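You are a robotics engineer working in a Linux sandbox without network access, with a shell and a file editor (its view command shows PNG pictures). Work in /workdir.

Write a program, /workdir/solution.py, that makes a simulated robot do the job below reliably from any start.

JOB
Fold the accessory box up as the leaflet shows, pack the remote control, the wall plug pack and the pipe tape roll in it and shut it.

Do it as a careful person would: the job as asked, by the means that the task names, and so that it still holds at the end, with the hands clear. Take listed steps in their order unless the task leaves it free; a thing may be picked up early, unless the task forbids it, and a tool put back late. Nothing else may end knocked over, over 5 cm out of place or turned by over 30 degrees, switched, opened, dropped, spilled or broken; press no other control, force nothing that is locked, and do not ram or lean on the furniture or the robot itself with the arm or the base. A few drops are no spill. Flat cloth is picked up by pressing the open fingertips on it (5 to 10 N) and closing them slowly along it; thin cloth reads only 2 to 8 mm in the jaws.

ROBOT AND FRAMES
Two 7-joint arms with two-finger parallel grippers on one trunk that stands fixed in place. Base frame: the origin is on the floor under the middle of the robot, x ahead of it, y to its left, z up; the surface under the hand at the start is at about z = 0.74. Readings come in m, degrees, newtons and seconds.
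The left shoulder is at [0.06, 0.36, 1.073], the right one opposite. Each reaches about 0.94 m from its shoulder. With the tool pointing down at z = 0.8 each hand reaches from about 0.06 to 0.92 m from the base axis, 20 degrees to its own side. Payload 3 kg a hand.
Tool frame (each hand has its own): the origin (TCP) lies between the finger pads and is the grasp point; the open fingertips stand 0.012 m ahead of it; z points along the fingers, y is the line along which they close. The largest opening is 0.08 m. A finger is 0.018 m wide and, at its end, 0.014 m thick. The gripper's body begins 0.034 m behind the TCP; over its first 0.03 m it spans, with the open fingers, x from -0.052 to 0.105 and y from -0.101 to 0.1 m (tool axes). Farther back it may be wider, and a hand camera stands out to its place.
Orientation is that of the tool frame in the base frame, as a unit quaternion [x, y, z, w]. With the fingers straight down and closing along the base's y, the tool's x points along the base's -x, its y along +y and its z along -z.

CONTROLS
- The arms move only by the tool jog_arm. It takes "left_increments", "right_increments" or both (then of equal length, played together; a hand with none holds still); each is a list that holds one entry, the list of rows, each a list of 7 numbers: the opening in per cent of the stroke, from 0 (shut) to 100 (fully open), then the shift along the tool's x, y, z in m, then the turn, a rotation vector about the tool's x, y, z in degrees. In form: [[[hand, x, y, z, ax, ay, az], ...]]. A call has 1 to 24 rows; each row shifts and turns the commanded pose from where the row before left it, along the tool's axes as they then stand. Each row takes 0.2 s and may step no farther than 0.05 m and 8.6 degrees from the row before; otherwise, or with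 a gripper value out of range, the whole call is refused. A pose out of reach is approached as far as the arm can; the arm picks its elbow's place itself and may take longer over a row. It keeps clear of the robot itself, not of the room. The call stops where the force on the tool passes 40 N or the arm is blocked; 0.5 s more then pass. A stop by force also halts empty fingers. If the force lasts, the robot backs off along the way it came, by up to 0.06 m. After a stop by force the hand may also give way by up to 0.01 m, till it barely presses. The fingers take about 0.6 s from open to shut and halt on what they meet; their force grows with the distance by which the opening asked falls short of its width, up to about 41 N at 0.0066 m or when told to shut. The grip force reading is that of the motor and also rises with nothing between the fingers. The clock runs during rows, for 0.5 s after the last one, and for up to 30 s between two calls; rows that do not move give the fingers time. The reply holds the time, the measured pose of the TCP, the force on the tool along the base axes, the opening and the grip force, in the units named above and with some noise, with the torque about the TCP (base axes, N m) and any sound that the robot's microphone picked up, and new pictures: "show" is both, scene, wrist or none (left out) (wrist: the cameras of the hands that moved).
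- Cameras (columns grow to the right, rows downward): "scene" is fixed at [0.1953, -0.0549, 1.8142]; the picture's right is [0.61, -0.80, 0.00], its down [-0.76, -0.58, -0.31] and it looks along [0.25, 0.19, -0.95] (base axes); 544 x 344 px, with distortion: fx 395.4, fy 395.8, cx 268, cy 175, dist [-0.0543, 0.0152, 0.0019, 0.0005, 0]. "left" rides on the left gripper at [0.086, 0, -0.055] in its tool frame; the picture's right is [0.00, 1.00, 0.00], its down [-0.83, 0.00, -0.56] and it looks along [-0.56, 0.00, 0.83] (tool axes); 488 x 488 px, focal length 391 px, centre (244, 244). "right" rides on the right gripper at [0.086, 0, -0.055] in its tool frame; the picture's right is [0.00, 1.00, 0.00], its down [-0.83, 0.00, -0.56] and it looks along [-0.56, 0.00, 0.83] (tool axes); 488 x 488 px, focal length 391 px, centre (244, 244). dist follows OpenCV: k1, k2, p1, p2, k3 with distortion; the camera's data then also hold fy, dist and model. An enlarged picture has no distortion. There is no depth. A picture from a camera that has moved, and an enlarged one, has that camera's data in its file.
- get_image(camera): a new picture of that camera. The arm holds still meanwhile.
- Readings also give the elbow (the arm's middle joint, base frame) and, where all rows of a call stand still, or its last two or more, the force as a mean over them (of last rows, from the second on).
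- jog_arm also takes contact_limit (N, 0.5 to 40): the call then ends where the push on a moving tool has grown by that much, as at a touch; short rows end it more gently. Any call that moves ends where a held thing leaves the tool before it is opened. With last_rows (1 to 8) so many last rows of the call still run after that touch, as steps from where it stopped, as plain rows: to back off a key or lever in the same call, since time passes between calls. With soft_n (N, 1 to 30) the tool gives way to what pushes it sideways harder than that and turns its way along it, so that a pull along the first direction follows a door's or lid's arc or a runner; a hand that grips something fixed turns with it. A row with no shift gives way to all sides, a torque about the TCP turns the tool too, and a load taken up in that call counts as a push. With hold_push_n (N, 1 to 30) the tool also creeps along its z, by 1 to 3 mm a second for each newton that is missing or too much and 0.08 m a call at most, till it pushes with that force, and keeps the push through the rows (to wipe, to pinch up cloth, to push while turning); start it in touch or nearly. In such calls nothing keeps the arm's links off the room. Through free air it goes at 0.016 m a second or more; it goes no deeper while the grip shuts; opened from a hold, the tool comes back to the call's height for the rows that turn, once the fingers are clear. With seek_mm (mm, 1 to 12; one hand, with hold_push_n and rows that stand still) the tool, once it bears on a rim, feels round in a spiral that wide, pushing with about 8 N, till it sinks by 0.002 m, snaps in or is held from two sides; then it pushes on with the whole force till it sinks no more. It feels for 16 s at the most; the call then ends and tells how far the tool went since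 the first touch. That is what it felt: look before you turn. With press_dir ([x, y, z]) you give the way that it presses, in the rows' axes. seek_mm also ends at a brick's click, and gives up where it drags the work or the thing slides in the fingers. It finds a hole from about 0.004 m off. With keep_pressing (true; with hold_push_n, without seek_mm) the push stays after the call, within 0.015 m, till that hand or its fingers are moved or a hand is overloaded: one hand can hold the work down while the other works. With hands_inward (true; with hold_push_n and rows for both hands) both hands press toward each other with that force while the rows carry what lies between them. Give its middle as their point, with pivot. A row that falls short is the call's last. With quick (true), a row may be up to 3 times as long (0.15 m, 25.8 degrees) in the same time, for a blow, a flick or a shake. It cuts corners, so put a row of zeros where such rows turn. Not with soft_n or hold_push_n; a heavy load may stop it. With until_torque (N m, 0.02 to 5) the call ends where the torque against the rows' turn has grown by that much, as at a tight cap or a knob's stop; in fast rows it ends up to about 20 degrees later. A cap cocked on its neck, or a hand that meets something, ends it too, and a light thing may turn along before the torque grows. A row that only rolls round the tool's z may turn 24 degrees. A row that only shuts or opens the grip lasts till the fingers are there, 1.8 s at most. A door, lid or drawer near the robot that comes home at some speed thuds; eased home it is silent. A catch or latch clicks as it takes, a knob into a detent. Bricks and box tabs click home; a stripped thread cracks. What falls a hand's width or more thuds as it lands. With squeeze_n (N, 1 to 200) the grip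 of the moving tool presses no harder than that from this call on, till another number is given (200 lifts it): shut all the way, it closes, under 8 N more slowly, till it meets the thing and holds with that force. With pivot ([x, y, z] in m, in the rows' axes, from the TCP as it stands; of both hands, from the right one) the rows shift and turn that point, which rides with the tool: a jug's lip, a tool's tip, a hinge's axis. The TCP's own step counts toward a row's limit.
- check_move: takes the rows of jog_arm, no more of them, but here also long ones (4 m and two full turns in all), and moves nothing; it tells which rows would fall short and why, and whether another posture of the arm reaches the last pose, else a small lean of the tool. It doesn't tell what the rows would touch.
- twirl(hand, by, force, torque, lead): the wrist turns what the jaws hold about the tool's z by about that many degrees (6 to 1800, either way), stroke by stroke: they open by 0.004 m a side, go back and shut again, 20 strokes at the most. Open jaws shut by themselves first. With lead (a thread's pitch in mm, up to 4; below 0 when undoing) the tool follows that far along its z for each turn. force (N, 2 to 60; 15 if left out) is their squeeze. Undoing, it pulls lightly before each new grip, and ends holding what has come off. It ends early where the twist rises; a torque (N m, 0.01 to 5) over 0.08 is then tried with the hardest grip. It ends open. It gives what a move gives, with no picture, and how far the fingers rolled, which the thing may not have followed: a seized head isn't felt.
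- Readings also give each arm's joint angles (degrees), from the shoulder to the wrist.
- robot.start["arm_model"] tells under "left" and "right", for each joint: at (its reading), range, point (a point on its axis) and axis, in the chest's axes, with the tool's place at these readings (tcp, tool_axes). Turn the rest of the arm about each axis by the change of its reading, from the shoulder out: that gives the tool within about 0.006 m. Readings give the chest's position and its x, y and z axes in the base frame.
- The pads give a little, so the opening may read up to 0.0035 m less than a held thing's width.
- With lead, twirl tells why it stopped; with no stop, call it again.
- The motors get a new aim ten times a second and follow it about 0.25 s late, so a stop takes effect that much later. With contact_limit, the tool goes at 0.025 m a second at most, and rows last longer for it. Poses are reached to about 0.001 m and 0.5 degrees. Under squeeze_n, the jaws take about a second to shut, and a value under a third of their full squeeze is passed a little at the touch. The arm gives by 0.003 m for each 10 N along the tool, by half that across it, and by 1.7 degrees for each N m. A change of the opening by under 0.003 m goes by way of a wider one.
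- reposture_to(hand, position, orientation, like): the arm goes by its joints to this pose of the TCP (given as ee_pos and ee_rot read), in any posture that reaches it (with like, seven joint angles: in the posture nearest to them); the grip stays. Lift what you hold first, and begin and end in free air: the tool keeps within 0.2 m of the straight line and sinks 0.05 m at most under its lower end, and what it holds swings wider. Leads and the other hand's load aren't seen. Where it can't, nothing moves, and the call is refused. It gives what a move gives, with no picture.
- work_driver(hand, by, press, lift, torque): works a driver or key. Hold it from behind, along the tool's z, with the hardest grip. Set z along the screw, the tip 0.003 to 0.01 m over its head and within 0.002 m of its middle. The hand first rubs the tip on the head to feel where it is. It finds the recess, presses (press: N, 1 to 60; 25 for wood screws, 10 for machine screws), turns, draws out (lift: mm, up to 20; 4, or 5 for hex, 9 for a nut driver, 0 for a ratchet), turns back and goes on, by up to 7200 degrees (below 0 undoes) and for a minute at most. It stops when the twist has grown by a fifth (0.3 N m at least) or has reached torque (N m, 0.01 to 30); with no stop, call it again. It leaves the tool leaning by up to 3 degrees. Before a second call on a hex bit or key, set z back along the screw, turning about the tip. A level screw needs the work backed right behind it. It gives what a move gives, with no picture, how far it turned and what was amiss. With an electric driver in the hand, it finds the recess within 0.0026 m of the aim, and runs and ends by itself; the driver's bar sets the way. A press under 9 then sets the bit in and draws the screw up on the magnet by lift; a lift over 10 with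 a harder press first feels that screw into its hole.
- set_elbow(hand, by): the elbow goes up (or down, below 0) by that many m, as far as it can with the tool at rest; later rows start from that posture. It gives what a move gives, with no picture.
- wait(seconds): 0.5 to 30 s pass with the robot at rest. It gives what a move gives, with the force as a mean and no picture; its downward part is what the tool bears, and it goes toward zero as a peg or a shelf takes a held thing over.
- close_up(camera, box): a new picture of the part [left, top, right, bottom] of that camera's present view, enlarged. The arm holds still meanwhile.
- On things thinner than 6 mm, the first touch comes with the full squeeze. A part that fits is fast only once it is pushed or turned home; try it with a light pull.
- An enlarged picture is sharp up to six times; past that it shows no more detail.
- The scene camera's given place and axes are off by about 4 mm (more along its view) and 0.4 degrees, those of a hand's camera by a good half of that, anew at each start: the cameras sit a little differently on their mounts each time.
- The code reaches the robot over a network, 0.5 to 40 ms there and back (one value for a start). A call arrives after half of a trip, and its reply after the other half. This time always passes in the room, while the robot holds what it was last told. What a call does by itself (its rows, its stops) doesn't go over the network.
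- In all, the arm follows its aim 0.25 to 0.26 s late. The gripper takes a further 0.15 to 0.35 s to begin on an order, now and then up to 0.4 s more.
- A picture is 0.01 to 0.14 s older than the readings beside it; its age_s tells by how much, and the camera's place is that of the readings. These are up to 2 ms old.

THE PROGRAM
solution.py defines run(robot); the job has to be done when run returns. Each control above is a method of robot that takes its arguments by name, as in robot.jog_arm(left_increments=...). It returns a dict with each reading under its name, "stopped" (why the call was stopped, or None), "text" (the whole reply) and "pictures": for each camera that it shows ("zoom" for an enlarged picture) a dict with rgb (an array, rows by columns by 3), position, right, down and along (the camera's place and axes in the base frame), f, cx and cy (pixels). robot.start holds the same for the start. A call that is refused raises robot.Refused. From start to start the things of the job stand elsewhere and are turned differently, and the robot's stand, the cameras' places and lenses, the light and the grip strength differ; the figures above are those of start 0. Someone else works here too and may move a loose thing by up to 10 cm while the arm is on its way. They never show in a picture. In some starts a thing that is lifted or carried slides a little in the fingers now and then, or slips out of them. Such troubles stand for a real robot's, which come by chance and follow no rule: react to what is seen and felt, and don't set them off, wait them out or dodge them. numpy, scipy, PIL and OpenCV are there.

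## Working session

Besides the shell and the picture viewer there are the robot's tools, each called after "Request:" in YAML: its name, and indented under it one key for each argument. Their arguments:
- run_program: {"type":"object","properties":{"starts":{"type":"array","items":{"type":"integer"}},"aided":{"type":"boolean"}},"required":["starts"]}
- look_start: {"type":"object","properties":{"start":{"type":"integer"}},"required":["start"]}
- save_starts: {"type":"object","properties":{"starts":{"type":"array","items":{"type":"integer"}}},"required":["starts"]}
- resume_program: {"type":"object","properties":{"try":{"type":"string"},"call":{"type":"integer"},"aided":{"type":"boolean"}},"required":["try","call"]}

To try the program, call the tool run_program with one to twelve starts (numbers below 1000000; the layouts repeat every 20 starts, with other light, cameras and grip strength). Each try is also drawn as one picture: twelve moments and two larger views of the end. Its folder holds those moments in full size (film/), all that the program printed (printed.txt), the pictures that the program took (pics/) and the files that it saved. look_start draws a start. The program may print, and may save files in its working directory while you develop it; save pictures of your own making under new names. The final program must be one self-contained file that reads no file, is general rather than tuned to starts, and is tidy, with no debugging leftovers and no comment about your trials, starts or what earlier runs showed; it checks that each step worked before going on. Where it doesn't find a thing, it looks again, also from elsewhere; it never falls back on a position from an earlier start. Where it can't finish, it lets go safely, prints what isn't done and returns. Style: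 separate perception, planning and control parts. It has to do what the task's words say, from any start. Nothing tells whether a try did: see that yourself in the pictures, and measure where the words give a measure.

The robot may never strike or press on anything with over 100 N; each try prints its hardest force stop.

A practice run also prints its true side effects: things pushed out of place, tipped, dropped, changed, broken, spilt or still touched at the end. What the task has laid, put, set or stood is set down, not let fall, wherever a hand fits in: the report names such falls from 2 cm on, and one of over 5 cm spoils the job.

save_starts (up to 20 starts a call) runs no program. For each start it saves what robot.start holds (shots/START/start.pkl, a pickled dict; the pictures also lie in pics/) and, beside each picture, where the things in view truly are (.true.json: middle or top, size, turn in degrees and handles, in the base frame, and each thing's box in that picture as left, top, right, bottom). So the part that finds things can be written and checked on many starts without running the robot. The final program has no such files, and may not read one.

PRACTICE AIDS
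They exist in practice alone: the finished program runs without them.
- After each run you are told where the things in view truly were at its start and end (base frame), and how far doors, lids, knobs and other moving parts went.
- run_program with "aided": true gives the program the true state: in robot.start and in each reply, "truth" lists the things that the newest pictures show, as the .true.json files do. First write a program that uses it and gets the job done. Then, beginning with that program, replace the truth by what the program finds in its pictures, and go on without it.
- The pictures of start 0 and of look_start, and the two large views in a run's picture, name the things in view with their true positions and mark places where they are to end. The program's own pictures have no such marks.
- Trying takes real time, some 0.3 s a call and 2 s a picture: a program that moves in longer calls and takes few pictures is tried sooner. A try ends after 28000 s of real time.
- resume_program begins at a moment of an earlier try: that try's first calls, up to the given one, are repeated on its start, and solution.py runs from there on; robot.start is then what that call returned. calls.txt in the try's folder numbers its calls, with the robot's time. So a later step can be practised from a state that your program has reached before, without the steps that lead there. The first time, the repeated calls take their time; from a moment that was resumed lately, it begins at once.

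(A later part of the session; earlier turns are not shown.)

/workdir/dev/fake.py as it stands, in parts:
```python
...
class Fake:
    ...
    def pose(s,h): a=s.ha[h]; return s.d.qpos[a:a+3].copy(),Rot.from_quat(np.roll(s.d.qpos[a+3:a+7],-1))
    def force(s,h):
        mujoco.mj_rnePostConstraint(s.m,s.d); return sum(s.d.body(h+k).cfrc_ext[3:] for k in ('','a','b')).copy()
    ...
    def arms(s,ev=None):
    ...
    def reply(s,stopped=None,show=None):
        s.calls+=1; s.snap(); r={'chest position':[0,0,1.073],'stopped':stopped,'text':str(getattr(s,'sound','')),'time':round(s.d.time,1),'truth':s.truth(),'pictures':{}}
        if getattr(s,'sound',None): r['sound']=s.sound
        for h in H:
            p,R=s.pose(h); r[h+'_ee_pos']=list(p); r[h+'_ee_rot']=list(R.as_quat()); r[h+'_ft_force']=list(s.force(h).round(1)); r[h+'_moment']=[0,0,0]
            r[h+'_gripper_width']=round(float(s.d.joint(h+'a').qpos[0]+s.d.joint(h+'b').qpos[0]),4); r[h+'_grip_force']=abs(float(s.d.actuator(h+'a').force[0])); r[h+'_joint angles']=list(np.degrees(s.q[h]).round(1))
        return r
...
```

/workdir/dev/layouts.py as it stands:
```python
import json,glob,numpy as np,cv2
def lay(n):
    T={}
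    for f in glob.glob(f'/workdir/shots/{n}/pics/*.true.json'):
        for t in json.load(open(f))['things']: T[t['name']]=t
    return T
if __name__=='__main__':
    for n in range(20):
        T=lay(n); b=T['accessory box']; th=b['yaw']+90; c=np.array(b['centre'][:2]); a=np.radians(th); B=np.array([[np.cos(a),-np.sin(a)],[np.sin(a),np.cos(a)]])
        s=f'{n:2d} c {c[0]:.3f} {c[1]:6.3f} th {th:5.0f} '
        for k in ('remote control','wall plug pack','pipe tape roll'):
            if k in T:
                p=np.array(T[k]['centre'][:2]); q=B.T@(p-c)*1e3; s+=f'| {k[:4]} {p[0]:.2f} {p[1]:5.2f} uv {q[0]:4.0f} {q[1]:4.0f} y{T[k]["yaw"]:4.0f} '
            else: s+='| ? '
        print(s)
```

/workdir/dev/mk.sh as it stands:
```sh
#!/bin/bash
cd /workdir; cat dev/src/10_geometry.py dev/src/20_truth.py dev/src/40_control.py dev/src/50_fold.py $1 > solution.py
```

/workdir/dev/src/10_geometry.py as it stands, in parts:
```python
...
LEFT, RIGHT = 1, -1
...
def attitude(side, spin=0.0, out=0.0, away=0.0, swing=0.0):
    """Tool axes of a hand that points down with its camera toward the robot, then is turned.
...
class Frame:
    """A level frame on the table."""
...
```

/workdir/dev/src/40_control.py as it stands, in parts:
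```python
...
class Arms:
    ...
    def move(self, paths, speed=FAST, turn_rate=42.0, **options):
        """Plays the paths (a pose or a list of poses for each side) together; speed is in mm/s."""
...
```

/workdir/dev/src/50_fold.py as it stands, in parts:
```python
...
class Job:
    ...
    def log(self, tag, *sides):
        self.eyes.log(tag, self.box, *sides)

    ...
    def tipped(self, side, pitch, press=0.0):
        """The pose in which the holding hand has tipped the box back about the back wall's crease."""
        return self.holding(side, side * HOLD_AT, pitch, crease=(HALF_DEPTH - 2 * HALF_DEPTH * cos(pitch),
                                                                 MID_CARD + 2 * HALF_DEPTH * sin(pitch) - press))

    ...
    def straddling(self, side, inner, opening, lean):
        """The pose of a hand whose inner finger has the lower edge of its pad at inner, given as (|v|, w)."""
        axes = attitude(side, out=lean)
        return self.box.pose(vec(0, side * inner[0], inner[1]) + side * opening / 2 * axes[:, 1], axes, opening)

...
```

Request:
run_program:
  starts: [1]
  aided: true

```text
start 1: the program crashed; ended at 231 s after 104 calls; force stops 0; side effects: kit box front is still touched; kit box right inner is still touched; picture: runs/031_start1/film.png
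truly, at the start (base frame, m): accessory box middle [0.458, -0.015, 0.741], turned -87.0 degrees; remote control middle [0.672, 0.346, 0.749], turned 169.0 degrees; accessory box inside top [0.462, -0.015, 0.743], turned -87.0 degrees; wall plug pack middle [0.729, -0.217, 0.751], turned 1.0 degrees; pipe tape roll middle [0.408, -0.331, 0.752], turned 105.0 degrees; accessory box left lid wing middle [0.638, 0.108, 0.741], turned to 0.0 degrees (shut 90.0, open 0.0); accessory box left back ear middle [0.544, 0.116, 0.741], turned to 0.0 degrees (shut 90.0, open 0.0); accessory box left inner wall middle [0.449, 0.189, 0.741], turned to 0.0 degrees (shut 90.0, open 0.0); accessory box left wall top middle [0.451, 0.155, 0.741], turned to 0.0 degrees (shut 90.0, open 0.0); accessory box left outer wall middle [0.452, 0.12, 0.741], turned to 0.0 degrees (shut 90.0, open 0.0); accessory box right inner wall middle [0.467, -0.219, 0.741], turned to 0.0 degrees (shut 90.0, open 0.0); accessory box lid middle [0.643, -0.007, 0.741], turned to -0.0 degrees (shut 90.0, open 0.0); accessory box right wall top middle [0.466, -0.185, 0.741], turned to 0.0 degrees (shut 90.0, open 0.0); accessory box back wall middle [0.551, -0.011, 0.741], turned to -0.0 degrees (shut 90.0, open 0.0); accessory box tuck flap middle [0.73, -0.003, 0.741], turned to -0.0 degrees (shut 90.0, open 0.0); accessory box right outer wall middle [0.464, -0.15, 0.741], turned to 0.0 degrees (shut 90.0, open 0.0)
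truly, at the end (base frame, m): accessory box middle [0.461, 0.0, 0.742], turned -90.0 degrees; remote control middle [0.672, 0.346, 0.749], turned 169.0 degrees; accessory box inside top [0.465, 0.0, 0.743], turned -90.0 degrees; wall plug pack middle [0.729, -0.217, 0.751], turned 1.0 degrees; accessory box right inner wall middle [0.461, -0.096, 0.776], turned to 108.5 degrees (shut 90.0, open 0.0); accessory box right outer wall middle [0.461, -0.103, 0.773], turned to 89.9 degrees (shut 90.0, open 0.0); accessory box right wall top middle [0.461, -0.1, 0.806], turned to 68.8 degrees (shut 90.0, open 0.0); accessory box right front ear middle [0.427, -0.1, 0.772], turned to 90.1 degrees (shut 90.0, open 0.0); accessory box front wall middle [0.399, 0.0, 0.773], turned to 88.8 degrees (shut 90.0, open 0.0); accessory box left outer wall middle [0.46, 0.135, 0.742], turned to 0.4 degrees (shut 90.0, open 0.0); accessory box left back ear middle [0.499, 0.1, 0.775], turned to 89.3 degrees (shut 90.0, open 0.0); accessory box back wall middle [0.527, 0.0, 0.773], turned to 82.4 degrees (shut 90.0, open 0.0); accessory box left wall top middle [0.46, 0.17, 0.742], turned to -0.0 degrees (shut 90.0, open 0.0); accessory box left inner wall middle [0.46, 0.204, 0.742], turned to -0.0 degrees (shut 90.0, open 0.0); accessory box lid middle [0.538, 0.0, 0.863], turned to 0.8 degrees (shut 90.0, open 0.0); accessory box left lid wing middle [0.537, 0.116, 0.864], turned to 0.3 degrees (shut 90.0, open 0.0)
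truly, parts that move: accessory box left lid wing turns from 90 (shut) to 0 (open) degrees: 0 at the start, 0 to 0.3 on the way, 0.3 at the end; accessory box left back ear turns from 90 (shut) to 0 (open) degrees: 0 at the start, -2.1 to 156.2 on the way, 89.3 at the end; accessory box left inner wall turns from 90 (shut) to 0 (open) degrees: 0 at the start, 0 to 0 on the way, -0 at the end; accessory box left wall top turns from 90 (shut) to 0 (open) degrees: 0 at the start, 0 to 0 on the way, -0 at the end; accessory box left outer wall turns from 90 (shut) to 0 (open) degrees: 0 at the start, -3.4 to 0.6 on the way, 0.4 at the end; accessory box right inner wall turns from 90 (shut) to 0 (open) degrees: 0 at the start, 0 to 108.5 on the way, 108.5 at the end; accessory box lid turns from 90 (shut) to 0 (open) degrees: -0 at the start, -0.2 to 13 on the way, 0.8 at the end; accessory box right wall top turns from 90 (shut) to 0 (open) degrees: 0 at the start, 0 to 72.2 on the way, 68.8 at the end
,32,116,10,68,-64
 200.3 down box [3, 1, 2] y1.7 bw=68 fw=89 lbe=89 rbe=90 rfe=93 riw=5 row=12 rwt=6 | r [-47.8, -232.0, 26.9] F[-1, 0, -1] o0.2 q-16,18,32,153,76,18,-150 | l [-61.4, 70.1, 27.9] F[0, 1, 7] o2.6 q19,22,17,149,-8,6,-47
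 203.7 58 box [7, 5, 1] y4.0 bw=69 fw=88 lbe=89 rbe=89 rfe=93 riw=13 row=31 rwt=46 | r [-31.2, -168.4, 82.8] F[-1, -2, 2] o0.2 q-10,9,35,152,68,22,-131 | l [-60.2, 71.3, 27.7] F[1, 2, 8] o3.2 q19,22,17,149,-8,6,-46
 209.4 nudged box [0, -1, 1] y0.0 bw=92 fw=89 lbe=89 l=2 rbe=89 rlw=2 | r [72.5, -125.3, 136.8] F[0, 0, 0] o0.2 q-9,14,32,136,43,28,-107
 213.9 back box [0, -1, 2] y0.0 bw=80 fw=89 lbe=89 rfe=93 row=10 rwt=19 | r [-46.1, -256.1, 30.6] F[0, 0, 0] o0.2 q-18,17,29,154,72,21,-150
 222.0 raised box [3, 1, 2] y1.1 bw=80 fw=89 lbe=89 rbe=89 rfe=93 riw=7 row=60 rwt=36 | r [0.1, -136.4, 103.3] F[-1, -1, 1] o0.2 q9,8,20,148,32,19,-2 | l [-60.9, 70.6, 27.3] F[0, 0, 10] o2.8 q19,22,17,149,-9,6,-46
 225.5 over box [2, 1, 2] y0.6 bw=80 fw=89 lbe=89 rbe=94 rfe=93 riw=12 row=90 rwt=56 | r [-0.5, -94.4, 76.1] F[0, -2, 0] o55.7 q13,16,20,145,30,14,3 | l [-61.2, 70.7, 27.2] F[1, -1, 7] o2.8 q19,22,17,149,-9,6,-47
 227.0 level box [2, 1, 1] y0.6 bw=81 fw=89 lbe=89 rbe=97 rfe=93 riw=32 row=90 rwt=72 | r [-0.3, -82.2, 50.3] F[0, -1, 4] o55.7 q14,21,20,142,30,10,3 | l [-61.2, 70.7, 27.2] F[1, 0, 4] o2.8 q19,22,17,149,-9,6,-47
 229.0 down box [1, 0, 1] y0.6 bw=82 fw=89 lbe=89 rbe=91 rfe=93 riw=83 row=89 rwt=69 | r [-0.0, -90.8, 28.5] F[0, 0, 2] o30.6 q35,23,0,140,14,14,21 | l [-61.3, 70.6, 27.2] F[0, 0, 7] o2.8 q19,22,17,149,-9,6,-47
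Traceback (most recent call last):
  File "solution.py", line 624, in run
    job.roll_inner_wall(side)
    ~~~~~~~~~~~~~~~~~~~^^^^^^
  File "solution.py", line 584, in roll_inner_wall
    arms.move({side: [self.straddling(side, (105.5 - gap, 26), gap, 0) for gap in (24, 24, 18, 18, 12, 12)]}, 20)
    ~~~~~~~~~^^^^^^^^^^^^^^^^^^^^^^^^^^^^^^^^^^^^^^^^^^^^^^^^^^^^^^^^^^^^^^^^^^^^^^^^^^^^^^^^^^^^^^^^^^^^^^^^^^^^
  File "solution.py", line 220, in move
    self._check(paths)
    ~~~~~~~~~~~^^^^^^^
  File "solution.py", line 253, in _check
    raise Stopped(self.reply['stopped'])
<run_path>.Stopped: stopped in row 6 (right hand): the held thing left the tool; the commanded pose is now the measured one
```

```bash
cd /workdir; cut -c1-230 runs/031_start1/printed.txt | sed -n 14,60p; tail -22 runs/031_start1/calls.txt
```

```text
  55.8 gripped box [0, -1, 2] y0.0 fw=90 | l [-62.3, 69.3, 30.7] F[-1, 1, 6] o2.6 q21,22,17,148,-9,7,-42
  67.7 pinned box [0, -1, 2] y0.0 fw=90 | l [-62.4, 69.4, 30.7] F[0, -1, 4] o2.6 q22,22,17,148,-9,7,-42 | r [114.3, -79.8, 6.4] F[2, -1, 16] o0.0 q11,43,12,106,12,48,-168
  70.2 50 box [20, 1, 53] y-1.5 t43 bw=35 fw=50 l=8 | l [-20.7, 72.5, 124.3] F[-7, 6, 3] o2.7 q9,9,28,144,3,25,-54 | r [115.5, -80.5, 6.7] F[3, -1, 13] o0.0 q11,43,12,106,12,48,-168
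  73.2 100 box [72, 0, 63] y177.7 t96 bw=96 fw=5 | l [86.4, 70.0, 152.4] F[0, -1, 14] o2.6 q5,21,25,119,3,47,-61 | r [115.2, -80.5, 6.4] F[4, -1, 14] o0.0 q11,43,12,106,12,48,-168
  74.5 unpinned box [72, 0, 63] y177.7 t97 bw=97 fw=4 | l [86.8, 69.9, 152.1] F[0, -1, 13] o2.6 q5,21,26,119,3,47,-61 | r [112.5, -80.6, 8.6] F[-1, 0, 1] o0.0 q11,42,13,106,12,48,-168
  80.2 128 box [100, 0, 52] y179.7 t126 bw=125 | l [153.3, 69.7, 125.8] F[2, 1, 7] o2.6 q5,47,23,80,5,83,-62
  81.5 over 136 box [107, 0, 46] y-179.8 t134 bw=134 fw=-8 | l [166.7, 69.5, 114.1] F[2, 0, 5] o2.6 q6,52,23,74,4,85,-62
  82.8 over 144 box [113, -1, 44] y179.9 t142 bw=138 fw=-16 low=-3 l=4 | l [179.3, 70.2, 104.4] F[4, 1, 12] o2.6 q6,55,22,70,4,86,-63
  84.2 over 152.0 box [120, 0, 44] y-179.7 t152 bw=140 fw=-27 lbe=-2 low=-3 l=13 | l [191.9, 70.4, 95.6] F[11, 0, 21] o2.6 q7,58,22,65,3,88,-63
  90.7 over box [120, 0, 44] y-179.7 t153 bw=140 fw=-27 lbe=-2 low=-3 l=13 | l [191.8, 70.5, 95.2] F[10, 1, 20] o2.6 q7,58,22,65,3,88,-63
  98.5 returned box [-1, 1, 2] y0.0 bw=67 fw=89 | l [-63.0, 71.2, 30.9] F[-1, 0, 2] o2.6 q22,20,18,151,-10,5,-40
  99.6 dragged box [-1, 0, 2] y0.0 bw=68 fw=89 | l [-62.6, 70.3, 30.8] F[0, 0, 3] o2.6 q16,21,19,149,-11,7,-46
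 106.3 both box [-1, 0, 2] y0.0 fw=90 | r [-62.3, -70.0, 28.8] F[0, 1, 0] o2.6 q20,21,17,149,-4,7,-50 | l [-62.4, 70.3, 30.8] F[0, -1, 4] o2.6 q16,21,20,149,-10,7,-46
 109.4 swapped box [0, 0, 2] y0.0 bw=69 fw=89 | r [-62.1, -70.1, 29.1] F[0, -1, 0] o2.6 q20,21,17,149,-4,7,-50
 122.5 front ear box [0, 0, 2] y0.0 bw=72 fw=89 lfe=160 | l [-37.7, 113.6, 36.6] F[1, 0, 2] o79.8 q26,18,7,148,-9,14,41 | r [-62.0, -70.4, 29.0] F[-1, -1, 1] o2.6 q20,21,17,149,-4,7,-50
 124.8 left it box [0, -1, 2] y0.0 fw=89 lfe=92
 133.2 back ear 80 box [1, 0, 11] y0.0 t8 fw=89 lbe=72 lfe=92 | l [56.1, 162.3, 37.0] F[1, 1, -1] o79.6 q2,26,25,140,54,1,-50 | r [-56.3, -70.3, 46.1] F[-1, -2, 1] o2.6 q6,21,29,145,2,20,-57
 139.8 back ear box [2, -1, 10] y-0.6 t8 bw=71 fw=89 lbe=156 lfe=92 | l [51.5, 112.6, 42.4] F[-1, 0, 0] o79.7 q59,27,-26,135,28,18,13 | r [-56.2, -70.2, 46.3] F[0, -1, 0] o2.6 q7,20,29,145,1,20,-57
 143.7 left it box [0, -1, 2] y0.0 t1 bw=68 fw=89
 151.0 both box [-1, 0, 2] y0.0 t1 bw=68 fw=89 lbe=90 lfe=92 | l [-62.8, 70.3, 28.5] F[1, 0, -1] o2.5 q19,21,18,149,-6,7,-49 | r [-62.4, -70.3, 29.9] F[0, 0, 0] o2.9 q18,21,18,149,-7,7,-48
 154.2 swapped box [-1, -1, 2] y0.0 t1 bw=69 fw=89 lbe=90 lfe=92 | l [-63.0, 69.9, 28.9] F[0, 0, 1] o2.5 q19,21,17,149,-6,7,-48
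 167.3 front ear box [-1, 0, 2] y0.0 t1 bw=72 fw=89 lbe=89 lfe=92 | r [-38.3, -112.0, 36.2] F[1, 0, 0] o79.9 q25,18,8,148,-10,14,42 | l [-62.8, 70.7, 28.9] F[-2, -1, 0] o2.5 q19,21,18,149,-6,7,-49
 169.7 left it box [-1, 0, 2] y0.0 t1 fw=89 lbe=89 lfe=92
 178.1 back ear 80 box [1, -2, 12] y0.0 t9 bw=84 fw=89 lbe=89 lfe=92 rbe=73 | r [55.5, -163.6, 37.4] F[1, -1, -1] o80.0 q0,26,27,141,53,-0,-49 | l [-56.4, 69.7, 46.3] F[0, 2, 1] o2.7 q7,20,29,145,2,20,-57
 184.7 back ear box [2, 0, 11] y0.6 t9 bw=70 fw=88 lbe=89 lfe=92 rbe=156 | r [52.8, -112.7, 42.3] F[1, 0, 2] o80.1 q59,27,-25,135,28,18,13 | l [-56.5, 69.9, 46.7] F[-2, 1, 1] o2.6 q7,20,28,145,2,20,-57
 188.5 left it box [0, 0, 3] y0.0 t1 bw=69 fw=88 lbe=89 lfe=92
 196.6 under box [16, 0, 42] y0.0 t41 bw=68 fw=88 lbe=89 rbe=90 rfe=93 | r [-47.7, -231.7, 26.9] F[-1, 0, 1] o0.2 q-16,18,32,153,76,18,-150 | l [-14.3, 70.8, 102.5] F[0, -1, 1] o2.6 q-3,31,32,116,10,68,-64
 200.3 down box [3, 1, 2] y1.7 bw=68 fw=89 lbe=89 rbe=90 rfe=93 riw=5 row=12 rwt=6 | r [-47.8, -232.0, 26.9] F[-1, 0, -1] o0.2 q-16,18,32,153,76,18,-150 | l [-61.4, 70.1, 27.9] F[0, 1, 7] o2.6 q19,22,17,149,-8,6,-47
 203.7 58 box [7, 5, 1] y4.0 bw=69 fw=88 lbe=89 rbe=89 rfe=93 riw=13 row=31 rwt=46 | r [-31.2, -168.4, 82.8] F[-1, -2, 2] o0.2 q-10,9,35,152,68,22,-131 | l [-60.2, 71.3, 27.7] F[1, 2, 8] o3.2 q19,22,17,149,-8,6,-46
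 209.4 nudged box [0, -1, 1] y0.0 bw=92 fw=89 lbe=89 l=2 rbe=89 rlw=2 | r [72.5, -125.3, 136.8] F[0, 0, 0] o0.2 q-9,14,32,136,43,28,-107
 213.9 back box [0, -1, 2] y0.0 bw=80 fw=89 lbe=89 rfe=93 row=10 rwt=19 | r [-46.1, -256.1, 30.6] F[0, 0, 0] o0.2 q-18,17,29,154,72,21,-150
 222.0 raised box [3, 1, 2] y1.1 bw=80 fw=89 lbe=89 rbe=89 rfe=93 riw=7 row=60 rwt=36 | r [0.1, -136.4, 103.3] F[-1, -1, 1] o0.2 q9,8,20,148,32,19,-2 | l [-60.9, 70.6, 27.3] F[0, 0, 10] o2.8 q19,22,17,149,-9,6,-46
 225.5 over box [2, 1, 2] y0.6 bw=80 fw=89 lbe=89 rbe=94 rfe=93 riw=12 row=90 rwt=56 | r [-0.5, -94.4, 76.1] F[0, -2, 0] o55.7 q13,16,20,145,30,14,3 | l [-61.2, 70.7, 27.2] F[1, -1, 7] o2.8 q19,22,17,149,-9,6,-47
 227.0 level box [2, 1, 1] y0.6 bw=81 fw=89 lbe=89 rbe=97 rfe=93 riw=32 row=90 rwt=72 | r [-0.3, -82.2, 50.3] F[0, -1, 4] o55.7 q14,21,20,142,30,10,3 | l [-61.2, 70.7, 27.2] F[1, 0, 4] o2.8 q19,22,17,149,-9,6,-47
 229.0 down box [1, 0, 1] y0.6 bw=82 fw=89 lbe=89 rbe=91 rfe=93 riw=83 row=89 rwt=69 | r [-0.0, -90.8, 28.5] F[0, 0, 2] o30.6 q35,23,0,140,14,14,21 | l [-61.3, 70.6, 27.2] F[0, 0, 7] o2.8 q19,22,17,149,-9,6,-47
Traceback (most recent call last):
  File "solution.py", line 624, in run
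    job.roll_inner_wall(side)
    ~~~~~~~~~~~~~~~~~~~^^^^^^
  File "solution.py", line 584, in roll_inner_wall
    arms.move({side: [self.straddling(side, (105.5 - gap, 26), gap, 0) for gap in (24, 24, 18, 18, 12, 12)]}, 20)
    ~~~~~~~~~^^^^^^^^^^^^^^^^^^^^^^^^^^^^^^^^^^^^^^^^^^^^^^^^^^^^^^^^^^^^^^^^^^^^^^^^^^^^^^^^^^^^^^^^^^^^^^^^^^^^
  File "solution.py", line 220, in move
83 180.6 s jog_arm
84 184.7 s wait
85 187.6 s jog_arm
86 188.5 s jog_arm
87 189.3 s jog_arm
88 193.5 s reposture_to
89 195.7 s jog_arm
90 196.6 s jog_arm
91 199.2 s jog_arm
92 200.3 s jog_arm
93 203.7 s jog_arm
94 206.8 s jog_arm
95 209.4 s jog_arm
96 211.7 s jog_arm
97 213.9 s jog_arm
98 217.8 s jog_arm
99 222.0 s jog_arm
100 223.3 s jog_arm
101 225.5 s jog_arm
102 227.0 s jog_arm
103 229.0 s jog_arm
104 231.0 s jog_arm
```

View /workdir/runs/031_start1/film.png

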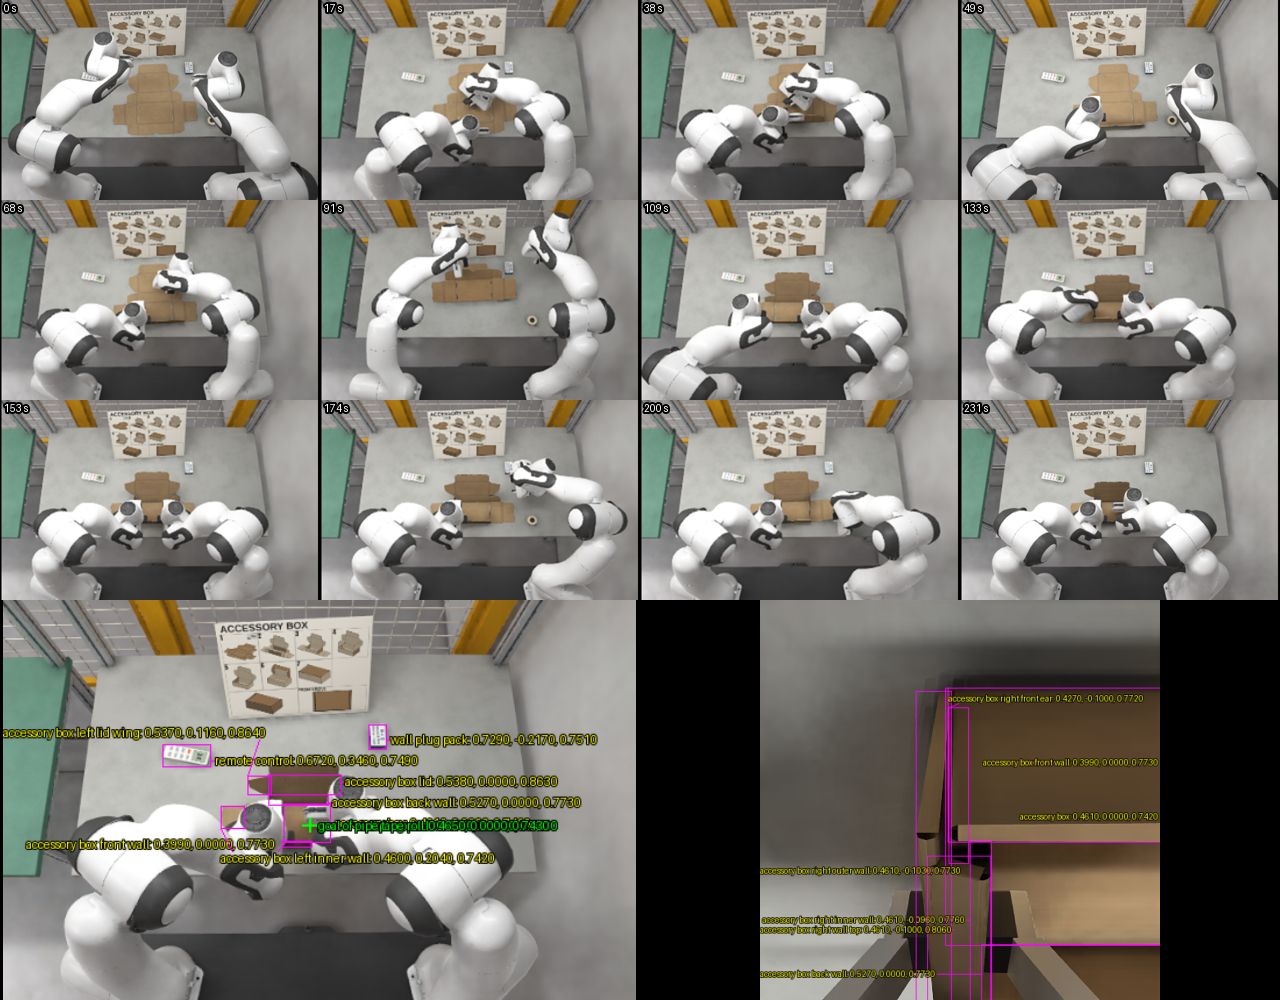

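```bash
cd /workdir/dev; cat > x.py <<'E'


def run(robot):
    job = Job(robot); arms = job.arms
    box = job.box = Frame((0.46, 0, 0.74), 0)
    side, other = RIGHT, LEFT
    arms.aim[other] = arms.aim[other]._replace(opening=0)
    job.log('start', side, other)
    def mv(*a, **k):
        try: arms.move(*a, **k)
        except Stopped as e: print('STOP', e)
        if arms.reply.get('sound') or 'click' in arms.reply['text']: print('SOUND', arms.reply.get('sound'), [l for l in arms.reply['text'].split('\n') if 'click' in l])
    mv({other: job.tipped(other, 0, 5)}, 10)
    mv({side: [box.pose((0, side * 100.3, 26), attitude(side), 0)] * 4}, show='wrist')
    job.log('squeezed', side, other)
    mv({side: [arms.aim[side]._replace(opening=30)] * 3}, show='wrist')
    job.log('opened', side, other)
    if not arms.clicked:
        mv({side: [arms.aim[side]._replace(opening=0)] * 4})
        job.log('squeezed', side, other)
        mv({side: box.pose((0, side * 100.3, 21), attitude(side), 0)}, 5)
        job.log('pressed', side, other)
        mv({side: [arms.aim[side]._replace(opening=30)] * 3}, show='wrist')
        job.log('opened', side, other)
    mv({side: [box.pose((0, side * 100.3, 90), attitude(side)), box.pose((0, side * 170, 140), attitude(side))]}, show='both')
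    job.log('left', side, other)
    print(arms.reply['text'][:1500])
E
./mk.sh dev/x.py
```

```text
(no output)
```

Request:
resume_program:
  try: "runs/031_start1"
  call: 104
  aided: true

```text
start 1: the program ran to its end; ended at 244 s after 7 calls; force stops 0; side effects: kit box front is still touched; picture: runs/032_start1/film.png
truly, at the start (base frame, m): accessory box middle [0.458, -0.015, 0.741], turned -87.0 degrees; remote control middle [0.672, 0.346, 0.749], turned 169.0 degrees; accessory box inside top [0.462, -0.015, 0.743], turned -87.0 degrees; wall plug pack middle [0.729, -0.217, 0.751], turned 1.0 degrees; pipe tape roll middle [0.408, -0.331, 0.752], turned 105.0 degrees; accessory box left lid wing middle [0.638, 0.108, 0.741], turned to 0.0 degrees (shut 90.0, open 0.0); accessory box left back ear middle [0.544, 0.116, 0.741], turned to 0.0 degrees (shut 90.0, open 0.0); accessory box left inner wall middle [0.449, 0.189, 0.741], turned to 0.0 degrees (shut 90.0, open 0.0); accessory box left wall top middle [0.451, 0.155, 0.741], turned to 0.0 degrees (shut 90.0, open 0.0); accessory box left outer wall middle [0.452, 0.12, 0.741], turned to 0.0 degrees (shut 90.0, open 0.0); accessory box right inner wall middle [0.467, -0.219, 0.741], turned to 0.0 degrees (shut 90.0, open 0.0); accessory box lid middle [0.643, -0.007, 0.741], turned to -0.0 degrees (shut 90.0, open 0.0); accessory box right wall top middle [0.466, -0.185, 0.741], turned to 0.0 degrees (shut 90.0, open 0.0); accessory box back wall middle [0.551, -0.011, 0.741], turned to -0.0 degrees (shut 90.0, open 0.0); accessory box tuck flap middle [0.73, -0.003, 0.741], turned to -0.0 degrees (shut 90.0, open 0.0); accessory box right outer wall middle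 [0.464, -0.15, 0.741], turned to 0.0 degrees (shut 90.0, open 0.0)
truly, at the end (base frame, m): accessory box middle [0.46, -0.002, 0.742], turned -90.0 degrees; remote control middle [0.672, 0.346, 0.749], turned 169.0 degrees; accessory box inside top [0.464, -0.002, 0.743], turned -90.0 degrees; wall plug pack middle [0.729, -0.217, 0.751], turned 1.0 degrees; accessory box front wall middle [0.399, -0.002, 0.773], turned to 89.6 degrees (shut 90.0, open 0.0); accessory box right inner wall middle [0.461, -0.117, 0.811], turned to 70.3 degrees (shut 90.0, open 0.0); accessory box right wall top middle [0.461, -0.145, 0.794], turned to 32.7 degrees (shut 90.0, open 0.0); accessory box right lid wing middle [0.543, -0.117, 0.864], turned to 1.4 degrees (shut 90.0, open 0.0); accessory box left back ear middle [0.5, 0.099, 0.776], turned to 89.3 degrees (shut 90.0, open 0.0); accessory box right outer wall middle [0.461, -0.125, 0.766], turned to 51.5 degrees (shut 90.0, open 0.0); accessory box right front ear middle [0.427, -0.102, 0.772], turned to 89.9 degrees (shut 90.0, open 0.0); accessory box back wall middle [0.527, -0.001, 0.773], turned to 80.0 degrees (shut 90.0, open 0.0); accessory box left inner wall middle [0.46, 0.202, 0.742], turned to -0.0 degrees (shut 90.0, open 0.0); accessory box left lid wing middle [0.543, 0.114, 0.864], turned to 0.3 degrees (shut 90.0, open 0.0); accessory box lid middle [0.543, -0.001, 0.863], turned to 0.3 degrees (shut 90.0, open 0.0); accessory box tuck flap middle [0.558, -0.001, 0.949], turned to 0.2 degrees (shut 90.0, open 0.0)
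truly, parts that move: accessory box left lid wing turns from 90 (shut) to 0 (open) degrees: 0 at the start, 0 to 0.3 on the way, 0.3 at the end; accessory box left back ear turns from 90 (shut) to 0 (open) degrees: 0 at the start, -2.4 to 156.5 on the way, 89.3 at the end; accessory box left inner wall turns from 90 (shut) to 0 (open) degrees: 0 at the start, 0 to 0 on the way, -0 at the end; accessory box left wall top turns from 90 (shut) to 0 (open) degrees: 0 at the start, 0 to 0 on the way, -0 at the end; accessory box left outer wall turns from 90 (shut) to 0 (open) degrees: 0 at the start, -3.3 to 1 on the way, 0.2 at the end; accessory box right inner wall turns from 90 (shut) to 0 (open) degrees: 0 at the start, 0 to 122 on the way, 70.3 at the end; accessory box lid turns from 90 (shut) to 0 (open) degrees: -0 at the start, -0.2 to 13.7 on the way, 0.3 at the end; accessory box right wall top turns from 90 (shut) to 0 (open) degrees: 0 at the start, 0 to 64.5 on the way, 32.7 at the end
 232.3 start box [1, 0, 2] y0.6 bw=81 fw=89 lbe=89 lfe=92 rbe=90 rfe=90 riw=114 row=90 rwt=54 | r [0.9, -97.4, 30.5] F[-1, 0, 0] o15.8 q40,23,-5,140,8,17,27 | l [-61.6, 70.8, 26.9] F[1, -1, 2] o2.8 q19,22,17,149,-8,6,-47
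 234.6 squeezed box [1, 0, 1] y0.6 bw=82 fw=89 lbe=89 lfe=92 rbe=90 rfe=90 riw=122 row=90 rwt=57 | r [1.0, -100.4, 29.3] F[0, -3, 10] o8.8 q40,23,-6,140,8,17,28 | l [-61.7, 70.7, 26.5] F[1, 2, 4] o2.8 q18,22,18,149,-8,6,-47
 236.6 opened box [1, -1, 1] y0.6 bw=82 fw=89 lbe=89 lfe=92 rbe=89 rfe=90 riw=111 row=89 rwt=52 | r [0.8, -100.5, 29.5] F[0, 1, 1] o29.9 q41,23,-6,140,7,17,28 | l [-61.5, 70.3, 26.5] F[1, 1, 5] o2.8 q18,22,18,148,-8,7,-47
 238.4 squeezed box [0, -1, 1] y0.6 bw=82 fw=89 lbe=89 lfe=92 rbe=90 rfe=90 riw=122 row=90 rwt=58 | r [0.7, -101.2, 29.3] F[0, -3, 0] o8.9 q41,23,-6,140,7,17,28 | l [-61.8, 70.2, 26.5] F[-1, 1, 6] o2.8 q18,22,18,148,-8,7,-47
 239.9 pressed box [1, -1, 1] y0.6 bw=82 fw=89 lbe=89 lfe=92 rbe=90 rfe=90 riw=120 row=90 rwt=59 | r [0.8, -101.0, 29.2] F[-3, -6, 19] o8.9 q40,23,-6,140,7,17,28 | l [-61.7, 70.3, 26.5] F[0, 2, 6] o2.8 q18,22,18,148,-8,7,-47
STOP the right hand fell short by 9 mm and 0 degrees
 242.0 opened box [1, -1, 1] y0.6 bw=82 fw=90 lbe=89 lfe=92 rbe=89 rfe=90 riw=110 row=89 rwt=53 | r [0.7, -100.9, 29.5] F[1, 1, 1] o29.9 q40,23,-6,140,7,17,28 | l [-61.5, 70.1, 26.4] F[0, 1, 8] o2.8 q18,22,18,148,-8,7,-47
STOP the right hand fell short by 9 mm and 0 degrees
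 243.5 left box [0, -2, 2] y0.0 bw=80 fw=90 lbe=89 rfe=90 riw=70 row=52 rwt=33 | r [-2.1, -168.7, 130.9] F[0, 0, 0] o29.5 q38,2,-12,149,1,29,25 | l [-61.6, 69.4, 26.4] F[0, -2, 4] o2.8 q19,22,18,148,-8,7,-47
time: 243.5
left_ee_pos: [0.3984, 0.0708, 0.7783]
left_ee_rot: [0.705, 0.707, -0.041, 0.04]
left_ft_force: [-0.4, -2.0, 4.2]
left_moment: [0.13, -0.07, -0.02]
left_gripper_width: 0.0028
left_grip_force: 31.0
left_joint angles: [18.8, 21.9, 17.5, 148.3, -8.1, 7.1, -46.9]
left_elbow: [0.2324, 0.2748, 1.3356]
right_ee_pos: [0.4579, -0.1687, 0.8829]
right_ee_rot: [0.004, 1.0, 0.0, -0.001]
right_ft_force: [0.0, 0.0, -0.3]
right_moment: [0.0, 0.06, 0.0]
right_gripper_width: 0.0295
right_grip_force: 0.1
right_joint angles: [37.9, 2.4, -12.1, 148.6, 1.2, 29.2, 25.2]
right_elbow: [0.1439, -0.3157, 1.3833]
right joints allow a turn about the tool's z of: [90.0, -230.0]
chest position: [-0.0001, 0.0, 1.0731]
chest axes: [[1.0, -0.0001, 0.0001], [0.0001, 1.0, 0.0], [-0.0001, 0.0, 1.0]]
```

```bash
cd /workdir/dev
cat > x.py <<'E'


def run(robot):
    job = Job(robot); arms = job.arms
    box = job.box = Frame((0.46, 0, 0.74), 0)
    side, other = RIGHT, LEFT
    arms.aim[other] = job.tipped(other, 0, 5)._replace(opening=0)
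    arms.aim[side] = job.straddling(side, (76, 28), 31, 4)
    job.log('start', side, other)
    def mv(*a, **k):
        try: arms.move(*a, **k)
        except Stopped as e: print('STOP', e)
        if arms.reply.get('sound') or 'click' in arms.reply['text']: print('SOUND', arms.reply.get('sound'), [l for l in arms.reply['text'].split('\n') if 'click' in l])
    mv({side: [job.straddling(side, (105.8 - gap, 26), gap, 0) for gap in (24, 24, 18, 18)]}, 20)
    job.log('gap 18', side, other)
    for w in (22, 19, 16):
        mv({side: job.straddling(side, (105.8 - 18, w), 18, 0)}, 5)
        job.log(f'palm {w}', side, other)
    for gap in (14, 10):
        mv({side: [job.straddling(side, (105.8 - gap, 16), gap, 0)] * 3}, 5)
        job.log(f'gap {gap}', side, other)
    mv({side: [box.pose((0, side * 100.3, 16), attitude(side), 0)] * 3}, show='wrist')
    job.log('squeezed', side, other)
    mv({side: [box.pose((0, side * 100.3, 20), attitude(side), 0)]}, 10)
    mv({side: [arms.aim[side]._replace(opening=30)] * 3}, show='wrist')
    job.log('opened', side, other)
    mv({side: [box.pose((0, side * 100.3, 90), attitude(side)), box.pose((0, side * 170, 140), attitude(side))]}, show='both')
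    job.log('left', side, other)
E
./mk.sh dev/x.py
```

```text
(no output)
```

Request:
resume_program:
  try: "runs/031_start1"
  call: 103
  aided: true

```text
start 1: the program ran to its end; ended at 246 s after 10 calls; force stops 0; side effects: kit box front is still touched; picture: runs/033_start1/film.png
truly, at the start (base frame, m): accessory box middle [0.458, -0.015, 0.741], turned -87.0 degrees; remote control middle [0.672, 0.346, 0.749], turned 169.0 degrees; accessory box inside top [0.462, -0.015, 0.743], turned -87.0 degrees; wall plug pack middle [0.729, -0.217, 0.751], turned 1.0 degrees; pipe tape roll middle [0.408, -0.331, 0.752], turned 105.0 degrees; accessory box left lid wing middle [0.638, 0.108, 0.741], turned to 0.0 degrees (shut 90.0, open 0.0); accessory box left back ear middle [0.544, 0.116, 0.741], turned to 0.0 degrees (shut 90.0, open 0.0); accessory box left inner wall middle [0.449, 0.189, 0.741], turned to 0.0 degrees (shut 90.0, open 0.0); accessory box left wall top middle [0.451, 0.155, 0.741], turned to 0.0 degrees (shut 90.0, open 0.0); accessory box left outer wall middle [0.452, 0.12, 0.741], turned to 0.0 degrees (shut 90.0, open 0.0); accessory box right inner wall middle [0.467, -0.219, 0.741], turned to 0.0 degrees (shut 90.0, open 0.0); accessory box lid middle [0.643, -0.007, 0.741], turned to -0.0 degrees (shut 90.0, open 0.0); accessory box right wall top middle [0.466, -0.185, 0.741], turned to 0.0 degrees (shut 90.0, open 0.0); accessory box back wall middle [0.551, -0.011, 0.741], turned to -0.0 degrees (shut 90.0, open 0.0); accessory box tuck flap middle [0.73, -0.003, 0.741], turned to -0.0 degrees (shut 90.0, open 0.0); accessory box right outer wall middle [0.464, -0.15, 0.741], turned to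 0.0 degrees (shut 90.0, open 0.0)
truly, at the end (base frame, m): accessory box middle [0.461, 0.001, 0.742], turned -90.0 degrees; remote control middle [0.672, 0.346, 0.749], turned 169.0 degrees; accessory box inside top [0.465, 0.001, 0.744], turned -90.0 degrees; wall plug pack middle [0.729, -0.217, 0.751], turned 1.0 degrees; accessory box front wall middle [0.399, 0.0, 0.774], turned to 88.6 degrees (shut 90.0, open 0.0); accessory box right inner wall middle [0.462, -0.114, 0.812], turned to 67.7 degrees (shut 90.0, open 0.0); accessory box right wall top middle [0.462, -0.142, 0.796], turned to 36.0 degrees (shut 90.0, open 0.0); accessory box right lid wing middle [0.543, -0.113, 0.866], turned to 1.4 degrees (shut 90.0, open 0.0); accessory box left back ear middle [0.499, 0.101, 0.776], turned to 89.3 degrees (shut 90.0, open 0.0); accessory box right outer wall middle [0.462, -0.122, 0.768], turned to 51.4 degrees (shut 90.0, open 0.0); accessory box right front ear middle [0.427, -0.1, 0.774], turned to 89.5 degrees (shut 90.0, open 0.0); accessory box back wall middle [0.527, 0.001, 0.774], turned to 80.7 degrees (shut 90.0, open 0.0); accessory box left inner wall middle [0.459, 0.205, 0.742], turned to -0.0 degrees (shut 90.0, open 0.0); accessory box left lid wing middle [0.542, 0.118, 0.864], turned to 0.3 degrees (shut 90.0, open 0.0); accessory box lid middle [0.542, 0.002, 0.864], turned to 0.3 degrees (shut 90.0, open 0.0); accessory box tuck flap middle [0.556, 0.003, 0.95], turned to 0.2 degrees (shut 90.0, open 0.0)
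truly, parts that move: accessory box left lid wing turns from 90 (shut) to 0 (open) degrees: 0 at the start, 0 to 0.3 on the way, 0.3 at the end; accessory box left back ear turns from 90 (shut) to 0 (open) degrees: 0 at the start, -2.4 to 156.5 on the way, 89.3 at the end; accessory box left inner wall turns from 90 (shut) to 0 (open) degrees: 0 at the start, 0 to 0 on the way, -0 at the end; accessory box left wall top turns from 90 (shut) to 0 (open) degrees: 0 at the start, 0 to 0 on the way, -0 at the end; accessory box left outer wall turns from 90 (shut) to 0 (open) degrees: 0 at the start, -3.3 to 1 on the way, 0.2 at the end; accessory box right inner wall turns from 90 (shut) to 0 (open) degrees: 0 at the start, 0 to 113.2 on the way, 67.7 at the end; accessory box lid turns from 90 (shut) to 0 (open) degrees: -0 at the start, -0.2 to 13.7 on the way, 0.3 at the end; accessory box right wall top turns from 90 (shut) to 0 (open) degrees: 0 at the start, 0 to 67.3 on the way, 36 at the end
 230.5 start box [1, 0, 2] y0.6 bw=80 fw=89 lbe=89 lfe=92 rbe=90 rfe=93 riw=95 row=89 rwt=55 | r [0.2, -89.7, 31.0] F[0, -1, 0] o30.5 q35,23,0,140,13,14,22 | l [-62.1, 71.4, 26.6] F[0, 1, 2] o2.8 q19,22,17,149,-8,6,-47
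 232.4 gap 18 box [1, 0, 2] y0.0 bw=80 fw=89 lbe=89 lfe=92 rbe=89 rfe=91 riw=111 row=89 rwt=52 | r [0.2, -95.5, 30.2] F[0, -1, 0] o19.8 q40,23,-5,140,8,17,27 | l [-62.0, 71.2, 26.8] F[0, 1, 1] o2.8 q19,22,17,149,-8,6,-47
 234.3 palm 22 box [1, 1, 2] y0.6 bw=81 fw=89 lbe=89 lfe=92 rbe=90 rfe=91 riw=111 row=90 rwt=54 | r [1.4, -95.1, 28.7] F[-2, -2, 5] o19.0 q40,24,-5,140,8,17,27 | l [-62.0, 71.5, 26.5] F[0, 2, -1] o2.8 q19,22,17,149,-8,6,-47
 235.4 palm 19 box [1, 1, 1] y0.6 bw=81 fw=89 lbe=89 lfe=92 rbe=90 rfe=91 riw=112 row=90 rwt=55 | r [1.2, -94.6, 25.5] F[0, -4, 6] o19.0 q40,24,-5,139,8,16,27 | l [-61.9, 71.5, 26.5] F[1, 2, 0] o2.8 q19,22,17,149,-8,6,-47
 236.6 palm 16 box [1, 1, 2] y0.6 bw=82 fw=89 lbe=89 lfe=92 rbe=90 rfe=91 riw=111 row=90 rwt=56 | r [1.3, -94.7, 23.3] F[-1, -3, 7] o18.8 q40,24,-5,139,9,16,27 | l [-62.0, 71.5, 26.5] F[1, 2, 0] o2.8 q19,22,17,149,-8,6,-47
STOP stopped in row 4 (right hand): the held thing left the tool; the commanded pose is now the measured one
 237.7 gap 14 box [1, 0, 2] y0.6 bw=82 fw=88 lbe=89 lfe=92 rbe=89 rfe=90 riw=109 row=89 rwt=54 | r [1.6, -96.7, 23.8] F[0, 0, 2] o28.2 q40,24,-5,140,8,16,27 | l [-61.6, 71.5, 27.1] F[0, -2, 1] o2.8 q19,22,17,149,-8,5,-47
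 240.5 gap 10 box [1, 1, 2] y0.6 bw=83 fw=89 lbe=89 lfe=92 rbe=90 rfe=90 riw=113 row=90 rwt=66 | r [1.5, -98.6, 22.2] F[0, 1, 17] o10.0 q40,24,-5,140,8,16,27 | l [-62.0, 72.1, 26.8] F[-1, 0, 0] o2.8 q20,22,17,149,-8,6,-47
 242.0 squeezed box [1, 1, 2] y0.6 bw=83 fw=89 lbe=89 lfe=92 rbe=90 rfe=90 riw=113 row=90 rwt=67 | r [1.5, -99.1, 22.1] F[0, -2, 17] o8.9 q40,24,-5,140,8,16,27 | l [-61.8, 72.1, 26.8] F[1, 0, -1] o2.8 q20,22,17,149,-8,6,-47
 244.8 opened box [1, 1, 2] y0.6 bw=83 fw=89 lbe=89 lfe=92 rbe=89 rfe=90 riw=105 row=89 rwt=61 | r [1.0, -99.0, 22.9] F[0, 1, 2] o30.0 q40,24,-5,140,8,16,27 | l [-61.8, 71.8, 26.6] F[0, -1, 0] o2.8 q19,22,17,149,-8,5,-47
 246.2 left box [1, 1, 2] y0.6 bw=81 fw=89 lbe=89 rfe=90 riw=68 row=51 rwt=36 | r [-0.9, -171.4, 137.9] F[0, -1, 1] o29.8 q38,1,-12,149,1,30,25 | l [-61.9, 72.1, 26.9] F[0, 0, 1] o2.8 q20,22,16,149,-9,6,-46
```

```bash
cd /workdir; python3 - <<'E'
import sys; sys.path.insert(0,'dev')
from layouts import lay
import json
T=lay(1)
for k in ('accessory box','accessory box left inner wall','accessory box left wall top','accessory box left outer wall','accessory box left back ear','accessory box back wall','accessory box lid','accessory box tuck flap','accessory box left lid wing','accessory box inside','pipe tape roll','remote control','wall plug pack'):
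    print(json.dumps(T.get(k)))
E
ls runs/033_start1/pics
```

```text
{"name": "accessory box", "centre": [0.458, -0.015, 0.741], "size": [0.206, 0.123, 0.003], "yaw": -87.0, "tilt": 0, "foot_top_z": [0.74, 0.743]}
{"name": "accessory box left inner wall", "centre": [0.449, 0.189, 0.741], "handles": [[0.448, 0.212, 0.741]], "moves": "turns", "axis": [1.0, 0.04, 0.0], "pivot": [0.451, 0.158, 0.741], "now": 0.0, "shut_open": [90.0, 0.0]}
{"name": "accessory box left wall top", "centre": [0.451, 0.155, 0.741], "moves": "turns", "axis": [1.0, 0.04, 0.0], "pivot": [0.451, 0.151, 0.741], "now": 0.0, "shut_open": [90.0, 0.0]}
{"name": "accessory box left outer wall", "centre": [0.452, 0.12, 0.741], "moves": "turns", "axis": [1.0, 0.04, 0.0], "pivot": [0.454, 0.088, 0.741], "now": 0.0, "shut_open": [90.0, 0.0]}
{"name": "accessory box left back ear", "centre": [0.544, 0.116, 0.741], "handles": [[0.539, 0.138, 0.741]], "moves": "turns", "axis": [1.0, 0.04, 0.0], "pivot": [0.548, 0.089, 0.741], "now": 0.0, "shut_open": [90.0, 0.0], "box": [99, 0, 190, 51]}
{"name": "accessory box back wall", "centre": [0.551, -0.011, 0.741], "moves": "turns", "axis": [0.04, -1.0, 0.0], "pivot": [0.52, -0.012, 0.741], "now": -0.0, "shut_open": [90.0, 0.0], "box": [0, 0, 113, 60]}
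{"name": "accessory box lid", "centre": [0.643, -0.007, 0.741], "moves": "turns", "axis": [0.04, -1.0, 0.0], "pivot": [0.583, -0.01, 0.741], "now": -0.0, "shut_open": [90.0, 0.0], "box": [0, 55, 136, 210]}
{"name": "accessory box tuck flap", "centre": [0.73, -0.003, 0.741], "handles": [[0.75, -0.002, 0.741]], "moves": "turns", "axis": [0.04, -1.0, 0.0], "pivot": [0.702, -0.004, 0.741], "now": -0.0, "shut_open": [90.0, 0.0], "box": [0, 205, 138, 263]}
{"name": "accessory box left lid wing", "centre": [0.638, 0.108, 0.741], "handles": [[0.65, 0.132, 0.741]], "moves": "turns", "axis": [1.0, 0.04, 0.0], "pivot": [0.637, 0.085, 0.741], "now": 0.0, "shut_open": [90.0, 0.0], "box": [101, 59, 193, 198]}
{"name": "accessory box inside", "top": [0.462, -0.015, 0.743], "size": [0.162, 0.096], "yaw": -87.0}
{"name": "pipe tape roll", "centre": [0.408, -0.331, 0.752], "size": [0.052, 0.049, 0.025], "yaw": 105.0, "tilt": 0, "foot_top_z": [0.74, 0.765]}
{"name": "remote control", "centre": [0.672, 0.346, 0.749], "size": [0.044, 0.135, 0.018], "yaw": 169.0, "tilt": 0, "foot_top_z": [0.74, 0.758], "box": [355, 138, 488, 216]}
{"name": "wall plug pack", "centre": [0.729, -0.217, 0.751], "size": [0.07, 0.045, 0.022], "yaw": 1.0, "tilt": 0, "foot_top_z": [0.74, 0.762]}
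141_right.json
141_right.png
143_right.json
143_right.png
144_right.json
144_right.png
144_scene.json
144_scene.png
```

```bash
cd /workdir; python3 - <<'E'
import cv2,numpy as np
I=[cv2.imread(f'runs/033_start1/pics/{n}_right.png') for n in (141,143,144)]
cv2.imwrite('pics/m.png',np.hstack(I))
E
```

```text
(no output)
```

View /workdir/pics/m.png

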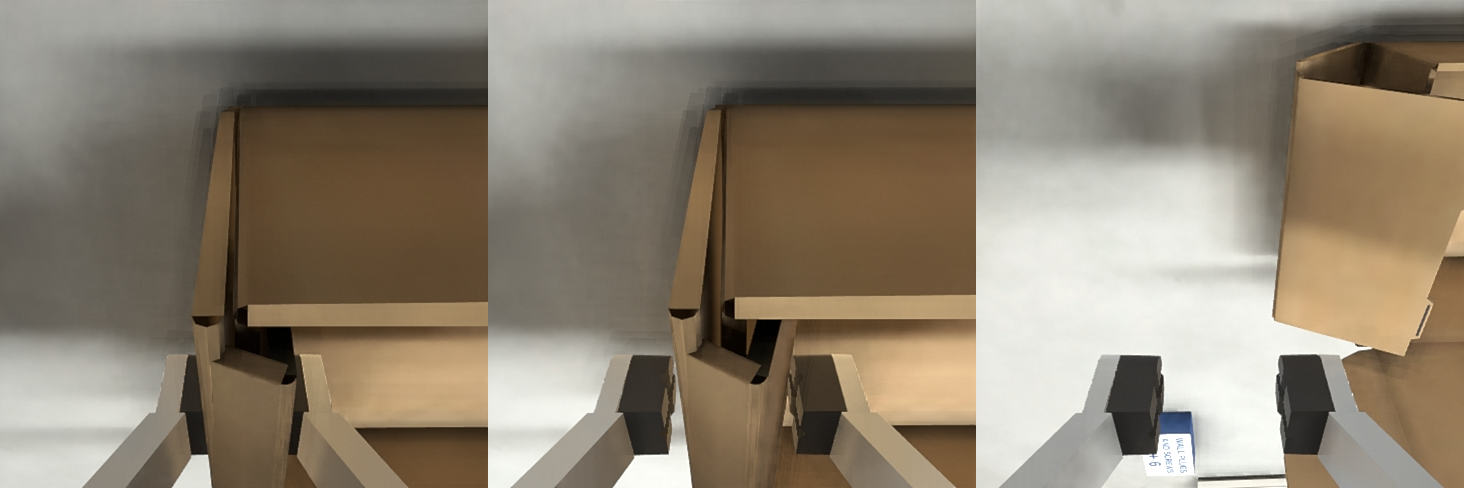

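```bash
cd /workdir/dev; cat > x.py <<'E'


def run(robot):
    job = Job(robot); arms = job.arms
    box = job.box = Frame((0.46, 0, 0.74), 0)
    side, other = RIGHT, LEFT
    arms.aim[other] = job.tipped(other, 0, 5)._replace(opening=0)
    job.log('start', side, other)
    def mv(*a, **k):
        try: arms.move(*a, **k)
        except Stopped as e: print('STOP', e)
        if arms.reply.get('sound') or 'click' in arms.reply['text']: print('SOUND', arms.reply.get('sound'), [l for l in arms.reply['text'].split('\n') if 'click' in l])
    mv({side: [job.straddling(side, (106 - gap, 27), gap, 0) for gap in (22, 22, 12, 12, 12)]}, 20)
    job.log('gap 12', side, other)
    for w in (21, 17, 14, 11, 9, 7):
        mv({side: job.straddling(side, (106 - 12, w), 12, 0)}, 5)
        job.log(f'palm {w}', side, other)
        if arms.clicked or arms.force(side, box)[2] > 29: break
    mv({side: [arms.aim[side]._replace(opening=0)] * 3}, show='wrist')
    job.log('squeezed', side, other)
    mv({side: [arms.aim[side]._replace(opening=30)] * 3}, show='wrist')
    job.log('opened', side, other)
    mv({side: [box.pose((0, side * 100.3, 20), attitude(side))]}, 20)
    mv({side: [box.pose((0, side * 100.3, 90), attitude(side)), box.pose((0, side * 170, 140), attitude(side))]}, show='both')
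    job.log('left', side, other)
E
./mk.sh dev/x.py
```

```text
(no output)
```

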